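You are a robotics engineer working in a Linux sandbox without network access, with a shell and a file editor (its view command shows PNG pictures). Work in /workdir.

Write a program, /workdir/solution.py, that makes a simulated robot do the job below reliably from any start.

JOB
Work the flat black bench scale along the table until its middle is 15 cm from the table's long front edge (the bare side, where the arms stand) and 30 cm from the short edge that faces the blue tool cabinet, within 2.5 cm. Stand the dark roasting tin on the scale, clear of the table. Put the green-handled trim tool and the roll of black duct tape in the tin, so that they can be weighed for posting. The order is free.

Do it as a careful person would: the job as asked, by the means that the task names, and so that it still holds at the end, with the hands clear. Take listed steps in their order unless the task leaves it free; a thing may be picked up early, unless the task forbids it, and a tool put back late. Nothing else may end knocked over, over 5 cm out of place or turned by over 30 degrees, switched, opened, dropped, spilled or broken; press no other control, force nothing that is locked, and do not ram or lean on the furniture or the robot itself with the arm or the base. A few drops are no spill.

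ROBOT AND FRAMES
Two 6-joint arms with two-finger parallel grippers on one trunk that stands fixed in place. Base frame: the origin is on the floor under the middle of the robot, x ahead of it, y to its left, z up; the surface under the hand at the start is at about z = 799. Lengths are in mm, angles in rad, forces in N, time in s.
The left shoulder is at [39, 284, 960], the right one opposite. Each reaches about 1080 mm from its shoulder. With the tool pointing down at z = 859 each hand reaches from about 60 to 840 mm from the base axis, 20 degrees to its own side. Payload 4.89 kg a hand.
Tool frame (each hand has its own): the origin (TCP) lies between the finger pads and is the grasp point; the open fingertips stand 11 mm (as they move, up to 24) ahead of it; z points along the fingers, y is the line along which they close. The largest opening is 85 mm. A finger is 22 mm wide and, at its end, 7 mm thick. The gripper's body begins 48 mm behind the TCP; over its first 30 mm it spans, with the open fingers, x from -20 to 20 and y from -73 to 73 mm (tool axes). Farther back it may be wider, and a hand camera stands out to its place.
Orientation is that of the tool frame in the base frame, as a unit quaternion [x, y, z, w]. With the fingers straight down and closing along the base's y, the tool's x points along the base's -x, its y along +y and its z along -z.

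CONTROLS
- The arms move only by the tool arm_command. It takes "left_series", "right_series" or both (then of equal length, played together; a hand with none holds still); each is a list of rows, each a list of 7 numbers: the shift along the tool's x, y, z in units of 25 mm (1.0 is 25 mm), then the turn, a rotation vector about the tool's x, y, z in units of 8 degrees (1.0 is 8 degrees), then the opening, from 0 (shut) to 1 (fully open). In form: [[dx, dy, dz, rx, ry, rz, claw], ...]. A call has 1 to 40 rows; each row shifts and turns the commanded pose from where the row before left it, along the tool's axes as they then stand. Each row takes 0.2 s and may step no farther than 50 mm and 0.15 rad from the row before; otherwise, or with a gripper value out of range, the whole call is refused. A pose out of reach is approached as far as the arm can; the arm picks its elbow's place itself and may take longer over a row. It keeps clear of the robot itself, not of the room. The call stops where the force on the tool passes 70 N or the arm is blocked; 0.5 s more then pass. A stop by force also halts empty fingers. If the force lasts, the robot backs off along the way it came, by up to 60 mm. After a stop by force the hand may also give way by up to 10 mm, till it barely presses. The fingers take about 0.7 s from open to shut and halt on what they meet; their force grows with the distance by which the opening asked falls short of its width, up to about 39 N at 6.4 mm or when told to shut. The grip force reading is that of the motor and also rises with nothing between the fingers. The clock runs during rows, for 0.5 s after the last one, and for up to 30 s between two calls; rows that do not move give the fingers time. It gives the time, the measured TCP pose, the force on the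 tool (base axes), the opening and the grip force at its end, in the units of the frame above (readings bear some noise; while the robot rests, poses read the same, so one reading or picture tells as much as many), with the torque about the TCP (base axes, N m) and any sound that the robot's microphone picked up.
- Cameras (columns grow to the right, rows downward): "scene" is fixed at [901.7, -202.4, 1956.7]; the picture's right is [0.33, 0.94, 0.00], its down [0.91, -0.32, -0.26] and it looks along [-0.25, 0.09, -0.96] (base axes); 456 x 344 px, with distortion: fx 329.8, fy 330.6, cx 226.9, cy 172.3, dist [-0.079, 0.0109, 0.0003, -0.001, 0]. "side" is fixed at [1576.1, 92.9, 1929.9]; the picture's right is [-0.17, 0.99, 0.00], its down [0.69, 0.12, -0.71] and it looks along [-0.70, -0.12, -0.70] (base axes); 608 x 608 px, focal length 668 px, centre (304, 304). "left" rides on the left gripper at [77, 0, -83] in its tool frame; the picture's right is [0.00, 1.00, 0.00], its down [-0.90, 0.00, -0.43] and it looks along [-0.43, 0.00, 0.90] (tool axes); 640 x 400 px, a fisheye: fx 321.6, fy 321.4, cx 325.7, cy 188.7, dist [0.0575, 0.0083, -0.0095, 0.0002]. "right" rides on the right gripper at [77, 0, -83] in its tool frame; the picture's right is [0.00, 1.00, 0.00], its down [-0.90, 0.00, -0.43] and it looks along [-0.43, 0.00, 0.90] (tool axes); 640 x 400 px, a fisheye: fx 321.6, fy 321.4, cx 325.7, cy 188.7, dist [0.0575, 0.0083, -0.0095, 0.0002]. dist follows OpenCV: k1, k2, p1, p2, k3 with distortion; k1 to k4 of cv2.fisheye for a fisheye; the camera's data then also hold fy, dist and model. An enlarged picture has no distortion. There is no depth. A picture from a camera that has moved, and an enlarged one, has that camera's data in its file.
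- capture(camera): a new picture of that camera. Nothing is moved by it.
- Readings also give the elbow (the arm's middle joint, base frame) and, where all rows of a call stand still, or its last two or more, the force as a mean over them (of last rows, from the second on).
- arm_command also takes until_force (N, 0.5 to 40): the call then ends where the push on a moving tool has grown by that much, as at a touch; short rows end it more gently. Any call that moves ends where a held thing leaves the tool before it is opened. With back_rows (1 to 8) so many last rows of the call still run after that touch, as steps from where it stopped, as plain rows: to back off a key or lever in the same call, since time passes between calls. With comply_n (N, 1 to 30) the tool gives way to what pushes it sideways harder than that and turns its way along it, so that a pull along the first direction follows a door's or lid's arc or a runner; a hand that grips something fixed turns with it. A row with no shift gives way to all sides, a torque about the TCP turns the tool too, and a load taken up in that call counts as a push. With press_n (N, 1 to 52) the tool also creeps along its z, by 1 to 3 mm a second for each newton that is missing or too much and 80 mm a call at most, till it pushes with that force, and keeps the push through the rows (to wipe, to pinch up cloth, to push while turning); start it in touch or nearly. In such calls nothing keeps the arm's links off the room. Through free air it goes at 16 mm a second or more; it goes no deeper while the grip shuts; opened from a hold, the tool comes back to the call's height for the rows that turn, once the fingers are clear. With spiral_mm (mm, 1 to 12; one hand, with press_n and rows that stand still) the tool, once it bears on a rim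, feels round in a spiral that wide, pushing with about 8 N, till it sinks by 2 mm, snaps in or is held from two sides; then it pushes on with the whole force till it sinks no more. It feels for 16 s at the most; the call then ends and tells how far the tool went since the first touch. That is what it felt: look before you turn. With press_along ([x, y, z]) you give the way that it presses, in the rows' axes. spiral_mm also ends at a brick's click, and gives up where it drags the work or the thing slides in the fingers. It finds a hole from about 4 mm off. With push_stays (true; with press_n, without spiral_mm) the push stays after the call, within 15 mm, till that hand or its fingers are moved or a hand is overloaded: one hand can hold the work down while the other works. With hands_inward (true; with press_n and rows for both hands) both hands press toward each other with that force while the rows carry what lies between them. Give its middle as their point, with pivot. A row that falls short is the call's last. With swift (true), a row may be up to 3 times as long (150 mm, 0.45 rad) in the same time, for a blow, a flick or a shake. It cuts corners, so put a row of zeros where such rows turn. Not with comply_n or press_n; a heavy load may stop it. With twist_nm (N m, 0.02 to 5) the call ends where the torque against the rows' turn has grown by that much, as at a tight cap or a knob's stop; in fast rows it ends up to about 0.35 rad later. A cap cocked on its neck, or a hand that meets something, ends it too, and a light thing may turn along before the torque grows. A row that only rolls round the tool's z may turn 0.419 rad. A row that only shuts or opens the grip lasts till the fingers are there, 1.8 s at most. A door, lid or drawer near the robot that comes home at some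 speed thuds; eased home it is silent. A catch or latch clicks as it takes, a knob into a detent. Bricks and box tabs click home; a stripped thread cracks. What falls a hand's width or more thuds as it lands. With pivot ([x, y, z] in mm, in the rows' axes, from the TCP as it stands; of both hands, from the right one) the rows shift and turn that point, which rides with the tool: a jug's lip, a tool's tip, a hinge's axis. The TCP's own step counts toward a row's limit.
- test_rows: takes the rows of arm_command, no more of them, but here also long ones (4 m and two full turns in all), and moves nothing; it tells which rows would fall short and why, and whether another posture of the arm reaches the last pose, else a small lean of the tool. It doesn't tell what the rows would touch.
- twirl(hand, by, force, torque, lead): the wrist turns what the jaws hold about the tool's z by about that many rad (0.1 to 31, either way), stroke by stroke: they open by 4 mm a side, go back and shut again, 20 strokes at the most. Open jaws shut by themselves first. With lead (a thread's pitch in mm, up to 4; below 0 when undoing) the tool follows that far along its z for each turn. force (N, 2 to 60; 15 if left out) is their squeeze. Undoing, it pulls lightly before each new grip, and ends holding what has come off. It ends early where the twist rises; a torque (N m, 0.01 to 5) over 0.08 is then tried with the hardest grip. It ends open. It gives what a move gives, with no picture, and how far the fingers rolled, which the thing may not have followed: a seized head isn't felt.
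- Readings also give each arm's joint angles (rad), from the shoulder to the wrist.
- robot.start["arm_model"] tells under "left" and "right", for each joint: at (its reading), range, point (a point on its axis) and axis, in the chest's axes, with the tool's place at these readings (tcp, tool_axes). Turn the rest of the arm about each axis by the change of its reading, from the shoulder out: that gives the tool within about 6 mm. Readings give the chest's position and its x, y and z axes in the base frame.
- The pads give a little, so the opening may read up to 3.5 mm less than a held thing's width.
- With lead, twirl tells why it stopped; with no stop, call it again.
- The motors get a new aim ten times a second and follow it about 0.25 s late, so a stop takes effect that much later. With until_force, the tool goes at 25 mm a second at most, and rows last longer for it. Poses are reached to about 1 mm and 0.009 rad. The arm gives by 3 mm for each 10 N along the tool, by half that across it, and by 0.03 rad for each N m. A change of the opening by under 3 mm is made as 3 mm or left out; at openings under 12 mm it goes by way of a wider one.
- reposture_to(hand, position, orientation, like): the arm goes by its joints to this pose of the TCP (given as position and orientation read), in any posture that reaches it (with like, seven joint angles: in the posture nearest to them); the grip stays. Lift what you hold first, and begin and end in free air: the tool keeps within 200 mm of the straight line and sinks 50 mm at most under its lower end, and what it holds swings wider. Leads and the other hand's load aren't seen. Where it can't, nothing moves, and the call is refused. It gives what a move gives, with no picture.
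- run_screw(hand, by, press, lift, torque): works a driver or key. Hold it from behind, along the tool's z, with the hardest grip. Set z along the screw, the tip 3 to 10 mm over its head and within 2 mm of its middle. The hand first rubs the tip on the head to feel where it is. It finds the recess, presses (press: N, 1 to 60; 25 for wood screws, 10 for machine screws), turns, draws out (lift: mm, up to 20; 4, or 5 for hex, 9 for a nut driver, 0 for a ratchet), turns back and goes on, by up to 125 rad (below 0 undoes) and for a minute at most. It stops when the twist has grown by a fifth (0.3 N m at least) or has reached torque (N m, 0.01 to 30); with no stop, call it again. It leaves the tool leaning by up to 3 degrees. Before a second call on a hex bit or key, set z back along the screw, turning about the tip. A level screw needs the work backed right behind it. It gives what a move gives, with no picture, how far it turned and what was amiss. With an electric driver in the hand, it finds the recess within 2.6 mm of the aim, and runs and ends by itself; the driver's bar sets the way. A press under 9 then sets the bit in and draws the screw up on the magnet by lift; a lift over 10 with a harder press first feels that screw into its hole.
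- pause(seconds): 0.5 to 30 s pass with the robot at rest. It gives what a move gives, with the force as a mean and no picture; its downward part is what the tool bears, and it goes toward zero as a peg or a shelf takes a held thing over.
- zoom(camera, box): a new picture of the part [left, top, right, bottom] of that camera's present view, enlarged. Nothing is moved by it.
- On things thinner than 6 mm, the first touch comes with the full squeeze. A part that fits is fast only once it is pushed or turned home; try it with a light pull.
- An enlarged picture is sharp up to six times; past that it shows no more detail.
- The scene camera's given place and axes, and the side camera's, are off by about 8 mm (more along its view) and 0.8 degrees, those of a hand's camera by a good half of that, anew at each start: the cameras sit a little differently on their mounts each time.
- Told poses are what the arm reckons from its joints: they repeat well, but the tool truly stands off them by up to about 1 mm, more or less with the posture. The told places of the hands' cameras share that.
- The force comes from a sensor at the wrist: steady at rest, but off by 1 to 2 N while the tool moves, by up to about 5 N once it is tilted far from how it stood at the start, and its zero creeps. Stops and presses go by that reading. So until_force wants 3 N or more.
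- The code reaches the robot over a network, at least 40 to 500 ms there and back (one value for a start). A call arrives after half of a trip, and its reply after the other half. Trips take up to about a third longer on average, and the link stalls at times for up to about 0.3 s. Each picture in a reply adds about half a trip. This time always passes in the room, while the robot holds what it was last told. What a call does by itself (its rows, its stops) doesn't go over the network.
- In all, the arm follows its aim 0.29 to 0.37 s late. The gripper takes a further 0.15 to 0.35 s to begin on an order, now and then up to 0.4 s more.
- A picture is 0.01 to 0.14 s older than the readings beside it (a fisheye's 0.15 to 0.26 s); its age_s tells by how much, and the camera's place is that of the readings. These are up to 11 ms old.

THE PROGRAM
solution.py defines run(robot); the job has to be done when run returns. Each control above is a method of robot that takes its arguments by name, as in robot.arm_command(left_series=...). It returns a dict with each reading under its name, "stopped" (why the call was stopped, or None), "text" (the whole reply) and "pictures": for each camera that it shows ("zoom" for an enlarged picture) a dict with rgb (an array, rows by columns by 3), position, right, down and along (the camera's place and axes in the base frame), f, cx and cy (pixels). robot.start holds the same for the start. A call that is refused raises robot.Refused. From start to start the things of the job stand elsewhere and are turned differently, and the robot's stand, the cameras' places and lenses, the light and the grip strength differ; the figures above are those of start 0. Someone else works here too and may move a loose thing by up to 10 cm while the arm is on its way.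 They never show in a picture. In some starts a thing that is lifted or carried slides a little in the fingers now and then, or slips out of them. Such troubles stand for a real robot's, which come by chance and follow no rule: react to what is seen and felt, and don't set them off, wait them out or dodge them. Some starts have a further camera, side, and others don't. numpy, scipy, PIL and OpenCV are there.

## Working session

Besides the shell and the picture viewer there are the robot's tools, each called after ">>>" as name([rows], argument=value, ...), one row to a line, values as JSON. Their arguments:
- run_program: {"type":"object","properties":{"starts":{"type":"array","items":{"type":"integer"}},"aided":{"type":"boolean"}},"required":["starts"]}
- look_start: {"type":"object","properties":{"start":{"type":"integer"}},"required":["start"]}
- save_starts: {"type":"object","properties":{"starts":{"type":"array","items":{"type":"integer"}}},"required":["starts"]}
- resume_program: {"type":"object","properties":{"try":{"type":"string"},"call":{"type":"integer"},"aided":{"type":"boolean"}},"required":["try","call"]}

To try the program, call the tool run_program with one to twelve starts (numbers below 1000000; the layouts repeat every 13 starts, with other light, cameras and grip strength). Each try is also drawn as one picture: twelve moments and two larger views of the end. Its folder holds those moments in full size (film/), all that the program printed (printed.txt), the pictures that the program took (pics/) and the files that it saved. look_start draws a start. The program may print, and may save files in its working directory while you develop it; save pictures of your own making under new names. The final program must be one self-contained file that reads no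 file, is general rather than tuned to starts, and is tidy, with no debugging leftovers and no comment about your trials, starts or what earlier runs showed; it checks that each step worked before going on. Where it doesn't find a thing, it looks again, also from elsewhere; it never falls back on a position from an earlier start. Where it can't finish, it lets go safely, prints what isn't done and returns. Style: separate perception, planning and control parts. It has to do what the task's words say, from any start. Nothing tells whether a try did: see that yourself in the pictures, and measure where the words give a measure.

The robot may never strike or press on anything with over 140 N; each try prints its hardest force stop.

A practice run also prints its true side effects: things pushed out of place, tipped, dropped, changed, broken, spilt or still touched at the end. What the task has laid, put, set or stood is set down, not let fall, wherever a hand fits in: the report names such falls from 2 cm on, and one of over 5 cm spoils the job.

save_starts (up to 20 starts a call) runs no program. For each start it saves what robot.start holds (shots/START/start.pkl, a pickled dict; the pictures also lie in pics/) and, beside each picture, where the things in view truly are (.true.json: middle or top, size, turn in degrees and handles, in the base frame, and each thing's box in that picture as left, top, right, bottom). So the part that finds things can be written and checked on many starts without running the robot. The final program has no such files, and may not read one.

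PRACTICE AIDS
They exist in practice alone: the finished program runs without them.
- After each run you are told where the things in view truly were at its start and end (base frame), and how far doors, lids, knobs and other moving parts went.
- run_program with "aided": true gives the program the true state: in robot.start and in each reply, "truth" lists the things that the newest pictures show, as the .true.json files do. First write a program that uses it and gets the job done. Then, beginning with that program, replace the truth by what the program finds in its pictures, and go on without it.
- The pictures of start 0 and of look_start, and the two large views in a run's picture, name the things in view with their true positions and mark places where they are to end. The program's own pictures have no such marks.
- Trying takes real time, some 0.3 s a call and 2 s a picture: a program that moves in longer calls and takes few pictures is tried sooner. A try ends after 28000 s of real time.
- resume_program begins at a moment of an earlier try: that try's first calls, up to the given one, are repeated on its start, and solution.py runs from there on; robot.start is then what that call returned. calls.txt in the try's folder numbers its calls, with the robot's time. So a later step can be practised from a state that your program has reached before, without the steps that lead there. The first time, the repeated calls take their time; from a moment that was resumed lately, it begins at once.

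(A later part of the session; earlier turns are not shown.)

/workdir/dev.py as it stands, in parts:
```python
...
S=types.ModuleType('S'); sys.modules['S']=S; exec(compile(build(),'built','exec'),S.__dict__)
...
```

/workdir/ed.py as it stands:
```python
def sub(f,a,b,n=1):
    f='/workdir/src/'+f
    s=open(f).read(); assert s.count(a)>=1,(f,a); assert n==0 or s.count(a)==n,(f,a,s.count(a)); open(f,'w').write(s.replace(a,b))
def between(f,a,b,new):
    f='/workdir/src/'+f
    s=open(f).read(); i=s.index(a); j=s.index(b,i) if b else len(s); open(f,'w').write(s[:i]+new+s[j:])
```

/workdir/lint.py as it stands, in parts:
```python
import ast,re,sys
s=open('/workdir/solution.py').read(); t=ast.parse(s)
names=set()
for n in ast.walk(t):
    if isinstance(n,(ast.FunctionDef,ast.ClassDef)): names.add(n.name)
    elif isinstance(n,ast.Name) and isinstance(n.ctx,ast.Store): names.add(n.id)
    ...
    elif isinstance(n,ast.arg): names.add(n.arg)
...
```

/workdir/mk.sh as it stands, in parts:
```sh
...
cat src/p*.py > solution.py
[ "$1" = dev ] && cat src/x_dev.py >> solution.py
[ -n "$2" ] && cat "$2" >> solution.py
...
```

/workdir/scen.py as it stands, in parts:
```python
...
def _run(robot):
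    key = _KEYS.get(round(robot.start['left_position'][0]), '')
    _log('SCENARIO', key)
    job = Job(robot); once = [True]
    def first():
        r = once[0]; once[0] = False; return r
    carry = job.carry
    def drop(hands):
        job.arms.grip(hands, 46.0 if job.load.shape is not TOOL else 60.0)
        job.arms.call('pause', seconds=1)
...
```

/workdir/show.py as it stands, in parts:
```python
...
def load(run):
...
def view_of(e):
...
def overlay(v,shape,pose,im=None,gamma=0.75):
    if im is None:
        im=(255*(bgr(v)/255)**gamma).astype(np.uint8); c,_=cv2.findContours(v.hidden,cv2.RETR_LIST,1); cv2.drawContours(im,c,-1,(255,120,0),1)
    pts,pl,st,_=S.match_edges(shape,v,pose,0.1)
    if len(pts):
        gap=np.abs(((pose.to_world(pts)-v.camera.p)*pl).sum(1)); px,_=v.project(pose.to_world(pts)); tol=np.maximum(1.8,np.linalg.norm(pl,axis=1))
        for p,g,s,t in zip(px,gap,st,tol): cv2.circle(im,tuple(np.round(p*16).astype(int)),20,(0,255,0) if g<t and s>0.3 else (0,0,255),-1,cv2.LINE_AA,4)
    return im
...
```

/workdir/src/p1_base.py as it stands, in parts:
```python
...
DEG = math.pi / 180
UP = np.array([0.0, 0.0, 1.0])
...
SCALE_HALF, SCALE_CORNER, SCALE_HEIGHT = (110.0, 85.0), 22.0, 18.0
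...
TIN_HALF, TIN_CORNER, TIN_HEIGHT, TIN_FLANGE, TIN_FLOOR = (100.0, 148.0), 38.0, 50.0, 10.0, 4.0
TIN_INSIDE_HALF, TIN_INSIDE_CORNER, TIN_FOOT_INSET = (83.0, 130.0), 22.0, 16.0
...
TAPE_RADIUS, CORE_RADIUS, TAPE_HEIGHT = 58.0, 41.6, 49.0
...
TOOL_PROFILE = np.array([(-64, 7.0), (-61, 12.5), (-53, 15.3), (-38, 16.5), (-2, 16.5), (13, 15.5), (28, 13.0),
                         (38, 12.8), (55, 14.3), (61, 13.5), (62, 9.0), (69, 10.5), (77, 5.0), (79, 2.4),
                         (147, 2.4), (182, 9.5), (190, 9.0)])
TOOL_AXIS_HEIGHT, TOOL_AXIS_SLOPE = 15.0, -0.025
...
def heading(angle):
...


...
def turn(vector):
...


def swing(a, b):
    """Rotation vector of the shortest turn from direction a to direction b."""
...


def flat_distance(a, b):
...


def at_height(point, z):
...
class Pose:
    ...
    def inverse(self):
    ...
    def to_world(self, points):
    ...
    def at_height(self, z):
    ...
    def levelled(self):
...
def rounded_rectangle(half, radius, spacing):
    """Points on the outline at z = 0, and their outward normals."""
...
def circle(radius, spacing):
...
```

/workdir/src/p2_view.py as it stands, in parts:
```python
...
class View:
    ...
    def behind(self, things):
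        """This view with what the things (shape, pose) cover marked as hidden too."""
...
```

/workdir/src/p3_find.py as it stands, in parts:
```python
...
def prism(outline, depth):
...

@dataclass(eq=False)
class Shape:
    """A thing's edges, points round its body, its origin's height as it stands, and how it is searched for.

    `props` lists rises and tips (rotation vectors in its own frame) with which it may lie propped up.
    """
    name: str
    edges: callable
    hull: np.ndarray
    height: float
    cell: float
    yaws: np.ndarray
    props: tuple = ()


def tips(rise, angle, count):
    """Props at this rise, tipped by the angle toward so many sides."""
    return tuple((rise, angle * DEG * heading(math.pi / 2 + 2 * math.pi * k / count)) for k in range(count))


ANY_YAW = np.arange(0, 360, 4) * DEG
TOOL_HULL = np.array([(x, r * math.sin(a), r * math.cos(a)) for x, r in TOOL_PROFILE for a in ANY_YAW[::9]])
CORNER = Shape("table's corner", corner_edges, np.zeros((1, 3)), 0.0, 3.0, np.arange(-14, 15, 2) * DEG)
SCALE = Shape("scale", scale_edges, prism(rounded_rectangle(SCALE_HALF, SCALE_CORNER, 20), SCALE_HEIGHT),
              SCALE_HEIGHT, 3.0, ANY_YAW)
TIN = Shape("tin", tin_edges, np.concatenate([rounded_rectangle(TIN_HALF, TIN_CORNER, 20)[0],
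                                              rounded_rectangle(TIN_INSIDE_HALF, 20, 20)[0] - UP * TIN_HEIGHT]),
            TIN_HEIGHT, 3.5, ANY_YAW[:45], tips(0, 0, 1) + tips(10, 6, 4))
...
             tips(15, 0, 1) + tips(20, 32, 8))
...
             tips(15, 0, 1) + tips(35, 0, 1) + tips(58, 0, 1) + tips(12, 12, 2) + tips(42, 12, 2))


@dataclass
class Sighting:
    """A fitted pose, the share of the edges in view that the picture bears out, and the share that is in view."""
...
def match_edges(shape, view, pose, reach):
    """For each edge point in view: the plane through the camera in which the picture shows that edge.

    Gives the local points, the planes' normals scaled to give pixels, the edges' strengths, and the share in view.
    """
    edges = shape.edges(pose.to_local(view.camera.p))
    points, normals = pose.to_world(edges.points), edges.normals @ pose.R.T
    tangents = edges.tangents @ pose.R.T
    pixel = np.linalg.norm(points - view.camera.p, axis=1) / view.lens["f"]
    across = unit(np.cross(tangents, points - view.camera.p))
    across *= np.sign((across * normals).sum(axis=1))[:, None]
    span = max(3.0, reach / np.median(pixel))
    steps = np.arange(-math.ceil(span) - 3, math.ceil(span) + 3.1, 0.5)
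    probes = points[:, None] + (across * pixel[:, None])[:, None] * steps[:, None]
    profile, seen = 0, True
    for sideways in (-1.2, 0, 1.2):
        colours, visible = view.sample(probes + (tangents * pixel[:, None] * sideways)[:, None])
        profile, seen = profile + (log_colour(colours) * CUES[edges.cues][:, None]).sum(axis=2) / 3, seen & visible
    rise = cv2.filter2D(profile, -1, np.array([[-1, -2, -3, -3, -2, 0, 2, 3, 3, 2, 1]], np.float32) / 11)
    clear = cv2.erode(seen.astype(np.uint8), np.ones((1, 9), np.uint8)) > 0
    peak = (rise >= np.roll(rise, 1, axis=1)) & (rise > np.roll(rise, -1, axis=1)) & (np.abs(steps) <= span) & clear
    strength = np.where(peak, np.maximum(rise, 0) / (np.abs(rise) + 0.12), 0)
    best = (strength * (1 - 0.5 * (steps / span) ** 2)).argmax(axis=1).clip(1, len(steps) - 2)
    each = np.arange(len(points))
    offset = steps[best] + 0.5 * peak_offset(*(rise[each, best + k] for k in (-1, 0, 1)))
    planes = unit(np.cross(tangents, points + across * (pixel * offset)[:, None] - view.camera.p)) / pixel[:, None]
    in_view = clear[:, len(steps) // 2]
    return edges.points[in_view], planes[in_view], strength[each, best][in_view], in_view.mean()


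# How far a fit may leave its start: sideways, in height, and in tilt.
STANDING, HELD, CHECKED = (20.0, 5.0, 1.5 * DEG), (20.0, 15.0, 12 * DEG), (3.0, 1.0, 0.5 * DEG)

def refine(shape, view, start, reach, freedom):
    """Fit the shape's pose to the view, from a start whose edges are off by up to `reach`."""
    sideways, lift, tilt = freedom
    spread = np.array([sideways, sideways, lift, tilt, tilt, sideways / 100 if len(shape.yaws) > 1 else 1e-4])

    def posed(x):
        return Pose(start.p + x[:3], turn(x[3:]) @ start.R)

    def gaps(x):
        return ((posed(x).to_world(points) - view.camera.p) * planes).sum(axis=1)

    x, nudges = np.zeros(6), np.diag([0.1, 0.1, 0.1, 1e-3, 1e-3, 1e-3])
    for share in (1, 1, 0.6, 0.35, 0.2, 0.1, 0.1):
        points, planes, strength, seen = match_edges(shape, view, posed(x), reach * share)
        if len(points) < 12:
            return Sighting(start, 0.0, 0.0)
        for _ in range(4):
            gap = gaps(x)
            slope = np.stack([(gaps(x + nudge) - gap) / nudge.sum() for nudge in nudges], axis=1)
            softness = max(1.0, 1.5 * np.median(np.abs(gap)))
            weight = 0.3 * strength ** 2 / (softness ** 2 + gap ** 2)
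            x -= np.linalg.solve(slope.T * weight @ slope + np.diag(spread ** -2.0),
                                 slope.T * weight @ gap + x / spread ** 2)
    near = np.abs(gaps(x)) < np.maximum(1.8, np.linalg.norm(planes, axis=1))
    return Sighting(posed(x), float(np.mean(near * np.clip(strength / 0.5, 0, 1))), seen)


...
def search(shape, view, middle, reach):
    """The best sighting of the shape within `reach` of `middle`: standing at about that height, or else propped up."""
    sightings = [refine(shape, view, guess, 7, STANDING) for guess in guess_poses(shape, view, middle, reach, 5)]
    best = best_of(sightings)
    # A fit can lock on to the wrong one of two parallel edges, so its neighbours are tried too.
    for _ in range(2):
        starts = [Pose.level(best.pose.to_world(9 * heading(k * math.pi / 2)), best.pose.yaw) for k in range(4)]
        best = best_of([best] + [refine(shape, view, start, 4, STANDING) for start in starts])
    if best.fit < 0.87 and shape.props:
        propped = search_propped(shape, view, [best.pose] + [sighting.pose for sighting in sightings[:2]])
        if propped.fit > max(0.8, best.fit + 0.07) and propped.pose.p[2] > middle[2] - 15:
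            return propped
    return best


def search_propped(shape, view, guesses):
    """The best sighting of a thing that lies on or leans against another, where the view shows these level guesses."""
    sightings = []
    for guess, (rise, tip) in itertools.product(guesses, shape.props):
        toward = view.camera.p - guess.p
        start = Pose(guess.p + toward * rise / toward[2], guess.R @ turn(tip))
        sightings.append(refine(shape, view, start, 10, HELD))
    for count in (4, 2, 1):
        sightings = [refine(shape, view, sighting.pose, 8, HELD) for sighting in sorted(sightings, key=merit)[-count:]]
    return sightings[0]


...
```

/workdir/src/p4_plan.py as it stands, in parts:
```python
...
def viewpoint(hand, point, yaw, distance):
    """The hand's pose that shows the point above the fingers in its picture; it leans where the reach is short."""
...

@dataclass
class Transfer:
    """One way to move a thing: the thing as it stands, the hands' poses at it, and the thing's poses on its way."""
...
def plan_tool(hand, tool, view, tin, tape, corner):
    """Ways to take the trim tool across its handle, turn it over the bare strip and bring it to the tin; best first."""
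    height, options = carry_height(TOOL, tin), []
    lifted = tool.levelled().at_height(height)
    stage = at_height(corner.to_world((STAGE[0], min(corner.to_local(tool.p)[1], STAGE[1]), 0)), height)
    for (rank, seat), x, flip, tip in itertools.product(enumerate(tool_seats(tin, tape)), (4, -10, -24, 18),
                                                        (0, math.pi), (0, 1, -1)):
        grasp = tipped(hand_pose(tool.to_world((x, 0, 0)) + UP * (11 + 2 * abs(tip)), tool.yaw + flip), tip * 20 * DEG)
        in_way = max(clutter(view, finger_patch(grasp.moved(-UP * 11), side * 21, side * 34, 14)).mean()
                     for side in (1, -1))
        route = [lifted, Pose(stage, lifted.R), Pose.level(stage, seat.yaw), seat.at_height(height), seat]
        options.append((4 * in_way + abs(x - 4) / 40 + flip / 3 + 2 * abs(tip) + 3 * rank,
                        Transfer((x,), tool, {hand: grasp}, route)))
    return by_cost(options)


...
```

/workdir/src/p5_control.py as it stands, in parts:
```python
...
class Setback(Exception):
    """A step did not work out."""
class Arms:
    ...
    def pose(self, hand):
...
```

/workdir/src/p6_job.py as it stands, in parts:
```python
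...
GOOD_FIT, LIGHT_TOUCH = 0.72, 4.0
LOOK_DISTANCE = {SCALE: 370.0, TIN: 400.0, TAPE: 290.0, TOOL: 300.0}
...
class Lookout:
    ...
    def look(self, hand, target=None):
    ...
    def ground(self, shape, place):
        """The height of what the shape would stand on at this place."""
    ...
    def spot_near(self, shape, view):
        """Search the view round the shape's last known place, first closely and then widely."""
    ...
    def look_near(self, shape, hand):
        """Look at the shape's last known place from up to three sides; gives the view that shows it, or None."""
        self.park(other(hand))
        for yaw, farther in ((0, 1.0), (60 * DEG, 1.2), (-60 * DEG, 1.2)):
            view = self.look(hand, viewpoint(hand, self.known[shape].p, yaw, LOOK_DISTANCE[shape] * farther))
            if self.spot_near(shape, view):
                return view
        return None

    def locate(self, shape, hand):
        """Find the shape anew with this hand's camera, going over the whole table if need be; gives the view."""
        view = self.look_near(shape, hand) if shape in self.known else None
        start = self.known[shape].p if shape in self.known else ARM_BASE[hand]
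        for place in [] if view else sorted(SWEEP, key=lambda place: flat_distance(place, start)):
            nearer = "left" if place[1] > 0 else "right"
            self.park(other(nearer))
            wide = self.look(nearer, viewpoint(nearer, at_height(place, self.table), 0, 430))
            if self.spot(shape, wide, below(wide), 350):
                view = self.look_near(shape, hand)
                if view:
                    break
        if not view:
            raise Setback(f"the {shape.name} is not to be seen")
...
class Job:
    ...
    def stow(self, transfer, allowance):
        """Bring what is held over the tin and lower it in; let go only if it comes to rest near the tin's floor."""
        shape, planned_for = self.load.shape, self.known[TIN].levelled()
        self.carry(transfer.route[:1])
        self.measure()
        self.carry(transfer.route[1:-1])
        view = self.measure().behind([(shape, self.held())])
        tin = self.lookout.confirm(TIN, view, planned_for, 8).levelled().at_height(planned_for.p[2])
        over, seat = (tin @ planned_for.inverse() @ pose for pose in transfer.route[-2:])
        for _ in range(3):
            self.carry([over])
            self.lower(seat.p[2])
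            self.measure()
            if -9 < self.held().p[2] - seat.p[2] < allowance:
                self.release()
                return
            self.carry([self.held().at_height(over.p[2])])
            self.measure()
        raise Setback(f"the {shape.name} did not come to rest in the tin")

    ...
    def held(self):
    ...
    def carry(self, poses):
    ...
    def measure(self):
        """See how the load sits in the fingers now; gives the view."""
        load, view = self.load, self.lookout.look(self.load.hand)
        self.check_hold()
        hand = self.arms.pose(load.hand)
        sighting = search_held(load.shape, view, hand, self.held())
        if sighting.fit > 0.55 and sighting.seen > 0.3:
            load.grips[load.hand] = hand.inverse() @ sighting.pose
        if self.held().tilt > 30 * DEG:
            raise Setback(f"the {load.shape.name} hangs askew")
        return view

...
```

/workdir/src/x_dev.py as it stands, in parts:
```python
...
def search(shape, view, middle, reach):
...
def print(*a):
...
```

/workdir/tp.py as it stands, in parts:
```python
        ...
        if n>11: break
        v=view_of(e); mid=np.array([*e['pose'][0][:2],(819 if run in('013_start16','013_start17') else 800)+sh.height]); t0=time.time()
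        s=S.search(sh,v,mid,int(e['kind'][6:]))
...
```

View /workdir/v/a.png

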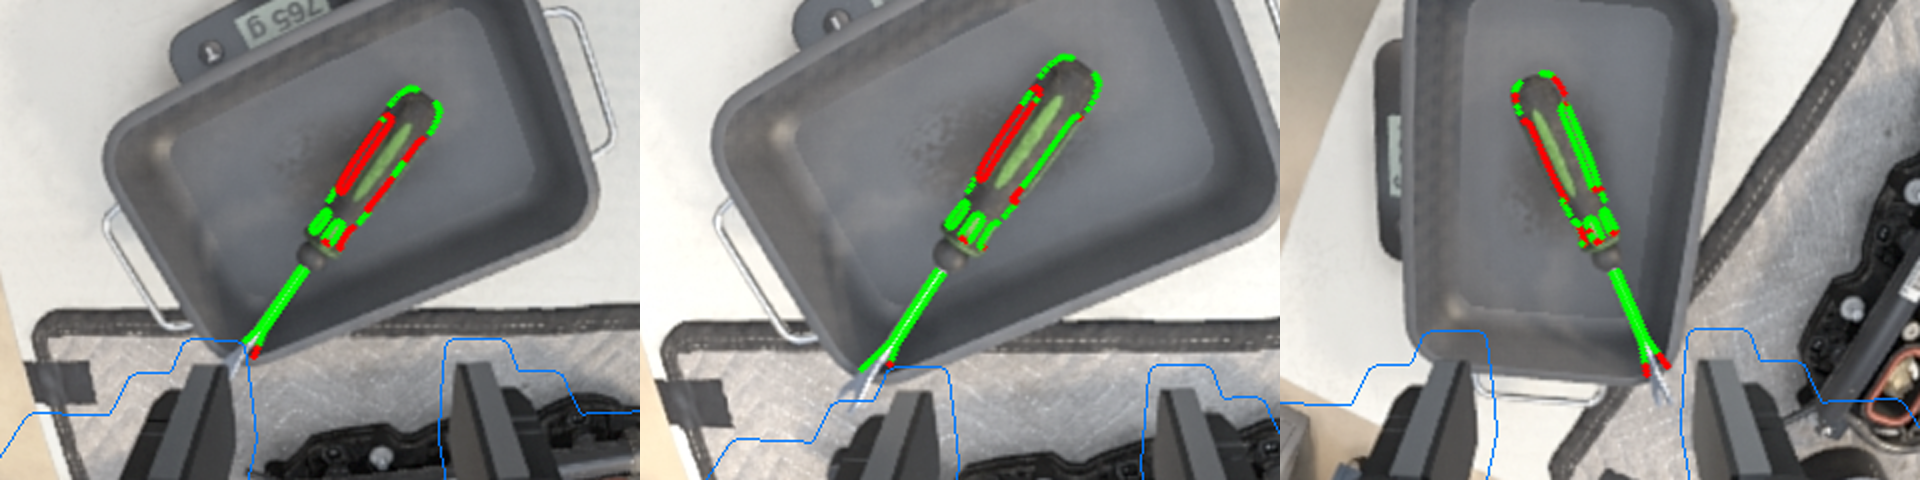

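```bash
cd /workdir && python3 - <<'E'
from ed import *
between('p3_find.py','@dataclass(eq=False)\nclass Shape:','@dataclass\nclass Sighting:','''@dataclass(eq=False)
class Shape:
    """A thing's edges, points round its body, its origin's height as it stands, and how it is searched for.

    `props` lists the rises and the turns (in its own frame) with which it may lie propped up on something.
    """
    name: str
    edges: callable
    hull: np.ndarray
    height: float
    cell: float
    yaws: np.ndarray
    props: list


def tipped_props(rise, angle, count):
    return [(rise, turn(angle * DEG * heading(2 * math.pi * k / count))) for k in range(count)]


ANY_YAW = np.arange(0, 360, 4) * DEG
TIN_HULL = np.concatenate([rounded_rectangle(TIN_HALF, TIN_CORNER, 20)[0],
                           rounded_rectangle(TIN_INSIDE_HALF, 20, 20)[0] - UP * TIN_HEIGHT])
TOOL_HULL = np.array([(x, r * math.sin(a), r * math.cos(a)) for x, r in TOOL_PROFILE for a in ANY_YAW[::9]])
TOOL_PROPS = [(rise, Rotation.from_euler("xy", (roll, pitch), degrees=True).as_matrix()) for roll in (0, 45, 90, -45)
              for rise, pitch in ((0, 0), (12, -12), (25, 12), (30, 0), (55, 0))]

CORNER = Shape("table's corner", corner_edges, np.zeros((1, 3)), 0.0, 3.0, np.arange(-14, 15, 2) * DEG, [])
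SCALE = Shape("scale", scale_edges, prism(rounded_rectangle(SCALE_HALF, SCALE_CORNER, 20), SCALE_HEIGHT),
              SCALE_HEIGHT, 3.0, ANY_YAW, [])
TIN = Shape("tin", tin_edges, TIN_HULL, TIN_HEIGHT, 3.5, ANY_YAW[:45], tipped_props(0, 0, 1) + tipped_props(10, 6, 4))
TAPE = Shape("tape", tape_edges, prism(circle(TAPE_RADIUS, 15), TAPE_HEIGHT), TAPE_HEIGHT, 2.0, np.zeros(1),
             tipped_props(15, 0, 1) + tipped_props(20, 32, 8))
TOOL = Shape("trim tool", tool_edges, TOOL_HULL, TOOL_AXIS_HEIGHT, 2.0, ANY_YAW, TOOL_PROPS)


''')
sub('p3_find.py','''        start = Pose(guess.p + toward * rise / toward[2], guess.R @ turn(tip))
        sightings.append(refine(shape, view, start, 10, HELD))
''','''        sightings.append(refine(shape, view, Pose(guess.p + toward * rise / toward[2], guess.R @ tip), 10, HELD))
''')
sub('p3_find.py','''        propped = search_propped(shape, view, [best.pose] + [sighting.pose for sighting in sightings[:2]])
''','''        others = [sighting.pose for sighting in sightings[:2] if flat_distance(sighting.pose.p, best.pose.p) > 10]
        propped = search_propped(shape, view, [best.pose, *others])
''')
sub('p4_plan.py','''    lifted = tool.levelled().at_height(height)
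''','''    lifted = tool.levelled().at_height(height)
    roll = Pose(np.zeros(3), lifted.R.T @ turn(swing(tool.R[:, 0], lifted.R[:, 0])) @ tool.R)
''')
sub('p4_plan.py','Transfer((x,), tool, {hand: grasp}, route)','Transfer((x,), tool, {hand: grasp}, [pose @ roll for pose in route])')
sub('p6_job.py','''        self.carry(transfer.route[:1])
        self.measure()
        self.carry(transfer.route[1:-1])
        view = self.measure().behind([(shape, self.held())])
''','''        self.carry(transfer.route[:1])
        self.measure()
        self.carry(transfer.route[1:-1])
        view = self.measure().behind([(shape, self.held())])
''')
sub('p6_job.py','''        if self.held().tilt > 30 * DEG:
            raise Setback(f"the {load.shape.name} hangs askew")
''','''        if (load.trail[-1] @ load.grips[load.hand].inverse()).tilt > 45 * DEG:
            raise Setback(f"the {load.shape.name} hangs askew")
''')
E
./mk.sh; python3 lint.py; sed -i "s/^for run,name,lo in .*/for run,name,lo in (('014_start13','trim tool',129),('013_start16','trim tool',186),('013_start18','tape',153)):/; s/n>11/n>7/; s/if run in('013_start16','013_start17')/if run in('013_start16','014_start13')/" tp.py; python3 tp.py
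```

```text
1456 solution.py
unused __matmul__
start13 129 search30 old 0.61 [ 450. -283.  852.] t59 fit 0.88 seen 0.88 [501.0, -317.0, 853.0] 55 1.9s
start13 132 search30 old 0.71 [ 452. -282.  843.] t59 fit 0.87 seen 0.96 [501.0, -317.0, 853.0] 55 1.9s
start13 135 search30 old 0.63 [ 451. -286.  862.] t60 fit 0.83 seen 1.00 [501.0, -317.0, 853.0] 55 1.8s
start13 138 search30 old 0.71 [ 451. -276.  868.] t64 fit 0.84 seen 0.97 [501.0, -317.0, 853.0] 55 1.8s
start13 142 search30 old 0.68 [ 451. -281.  850.] t61 fit 0.83 seen 0.98 [501.0, -317.0, 853.0] 55 1.9s
start13 145 search30 old 0.63 [ 450. -284.  860.] t60 fit 0.81 seen 1.00 [501.0, -317.0, 853.0] 55 1.9s
start13 148 search30 old 0.72 [ 451. -276.  868.] t65 fit 0.83 seen 0.99 [501.0, -317.0, 853.0] 55 1.8s
start16 191 search30 old 0.84 [ 442. -198.  881.] t2 fit 0.95 seen 1.00 [456.0, -258.0, 878.0] 2 1.7s
start16 195 search30 old 0.70 [ 444. -197.  880.] t2 fit 0.95 seen 1.00 [456.0, -258.0, 878.0] 2 1.9s
start16 198 search30 old 0.85 [ 445. -198.  880.] t2 fit 0.95 seen 0.99 [456.0, -258.0, 878.0] 2 2.0s
start16 207 search30 old 0.73 [ 442. -198.  882.] t2 fit 0.96 seen 1.00 [456.0, -258.0, 878.0] 2 1.7s
start16 211 search30 old 0.77 [ 445. -197.  880.] t2 fit 0.94 seen 1.00 [456.0, -258.0, 878.0] 2 1.9s
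start16 219 search30 old 0.96 [ 442. -198.  882.] t2 fit 0.95 seen 1.00 [456.0, -258.0, 878.0] 2 1.8s
start16 223 search30 old 0.54 [ 444. -197.  880.] t2 fit 0.94 seen 1.00 [456.0, -258.0, 878.0] 2 2.0s
start18 158 search30 old 0.39 [ 748. -416.  879.] t39 fit 0.95 seen 1.00 [755.0, -400.0, 856.0] 41 0.7s
start18 161 search30 old 0.76 [ 748. -418.  880.] t39 fit 0.98 seen 1.00 [755.0, -400.0, 856.0] 41 0.6s
```

```bash
cd /workdir && python3 - <<'E'
from ed import *
sub('p3_find.py','''    Gives the local points, the planes' normals scaled to give pixels, the edges' strengths, and the share in view.
''','''    Gives the local points, the planes (normals and offsets, scaled to give pixels) and the edges' strengths, and
    tells for all of the shape's edge points whether they are in view.
''')
sub('p3_find.py','''    in_view = clear[:, len(steps) // 2]
    return edges.points[in_view], planes[in_view], strength[each, best][in_view], in_view.mean()
''','''    in_view = clear[:, len(steps) // 2]
    found = edges.points, planes, planes @ view.camera.p, strength[each, best]
    return *(column[in_view] for column in found), in_view
''')
sub('p3_find.py','''def refine(shape, view, start, reach, freedom):
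    """Fit the shape's pose to the view, from a start whose edges are off by up to `reach`."""''','''def refine(shape, views, start, reach, freedom):
    """Fit the shape's pose to the views, from a start whose edges are off by up to `reach`."""''')
sub('p3_find.py','''        return ((posed(x).to_world(points) - view.camera.p) * planes).sum(axis=1)
''','''        return (posed(x).to_world(points) * planes).sum(axis=1) - offsets
''')
sub('p3_find.py','''        points, planes, strength, seen = match_edges(shape, view, posed(x), reach * share)
''','''        matches = [match_edges(shape, view, posed(x), reach * share) for view in views]
        points, planes, offsets, strength, in_view = map(np.concatenate, zip(*matches))
''')
sub('p3_find.py','''np.clip(strength / 0.5, 0, 1))), seen)''','''np.clip(strength / 0.5, 0, 1))), float(in_view.mean()))''')
import re
for f in ('p3_find.py','p6_job.py','x_dev.py'):
    s=open('src/'+f).read(); s=s.replace('refine(shape, view, ','refine(shape, [view], '); open('src/'+f,'w').write(s)
sub('p6_job.py','''            if self.spot_near(shape, view):
                return view
        return None
''','''            if self.spot_near(shape, view):
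                self.gauge(shape, hand, view, yaw)
                return view
        return None

    def gauge(self, shape, hand, view, yaw):
        """If the shape lies propped up, one view leaves its height in doubt: fit it to a second one as well."""
        pose = self.known[shape]
        if abs(pose.p[2] - shape.height - self.ground(shape, pose.p)) > 10 or pose.tilt > 8 * DEG:
            aside = yaw + (-80 if yaw > 0 else 80) * DEG
            views = [view, self.look(hand, viewpoint(hand, pose.p, aside, LOOK_DISTANCE[shape]))]
            for reach in (14, 10, 6):
                sighting = refine(shape, views, pose, reach, HELD)
                pose = sighting.pose
            if sighting.fit > GOOD_FIT:
                self.known[shape] = pose
''')
E
sed -i 's/pts,pl,st,_=S.match_edges/pts,pl,_o,st,_=S.match_edges/' show.py; ./mk.sh; python3 lint.py; python3 - <<'E'
from show import *
rec,seen=load('014_start13')
V={c:view_of([e for e in seen if e['call']==c and e['shape']=='trim tool'][0]) for c in (129,132,135,138,142,145,148)}
for a,b in ((132,135),(135,138),(138,132),(142,145),(145,148),(148,145),(148,142)):
    s=S.search(S.TOOL,V[a],np.array([452,-282,834.]),30); p=s.pose
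    for r in (14,10,6):
        t=S.refine(S.TOOL,[V[a],V[b]],p,r,S.HELD); p=t.pose
    print(a,b,s.pose.p.round(0),'->',p.p.round(0),np.degrees(np.arcsin(p.R[2,0])).round(0),np.degrees(p.tilt).round(),round(t.fit,2))
E
```

```text
1472 solution.py
unused __matmul__
long 621 121
132 135 [ 452. -282.  843.] -> [ 452. -282.  843.] 10.0 59.0 0.84
135 138 [ 451. -286.  862.] -> [ 452. -282.  843.] 10.0 59.0 0.83
138 132 [ 451. -276.  868.] -> [ 452. -282.  844.] 11.0 60.0 0.86
142 145 [ 451. -281.  851.] -> [ 452. -282.  845.] 12.0 59.0 0.82
145 148 [ 450. -284.  860.] -> [ 452. -282.  844.] 11.0 60.0 0.83
148 145 [ 451. -276.  869.] -> [ 452. -282.  844.] 11.0 60.0 0.83
148 142 [ 451. -276.  869.] -> [ 452. -282.  845.] 12.0 60.0 0.84
```

```bash
cd /workdir && sed -n 621p solution.py && python3 - <<'E'
from ed import *
sub('p3_find.py','''        sightings = [refine(shape, [view], sighting.pose, 8, HELD) for sighting in sorted(sightings, key=merit)[-count:]]
''','''        leaders = sorted(sightings, key=merit)[-count:]
        sightings = [refine(shape, [view], leader.pose, 8, HELD) for leader in leaders]
''')
s=open('/workdir/scen.py').read()
import re
s=re.sub(r"_KEYS = .*","_KEYS = {(614.1,218.9):'toolright'}",s,1).replace("round(robot.start['left_position'][0])","tuple(robot.start['left_position'][:2])")
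open('/workdir/scen.py','w').write(s)
E
./mk.sh; python3 lint.py; ./mk.sh dev scen.py
```

```text
        sightings = [refine(shape, [view], sighting.pose, 8, HELD) for sighting in sorted(sightings, key=merit)[-count:]]
1473 solution.py
unused __matmul__
1618 solution.py
<stdin>:8: DeprecationWarning: 'count' is passed as positional argument
```

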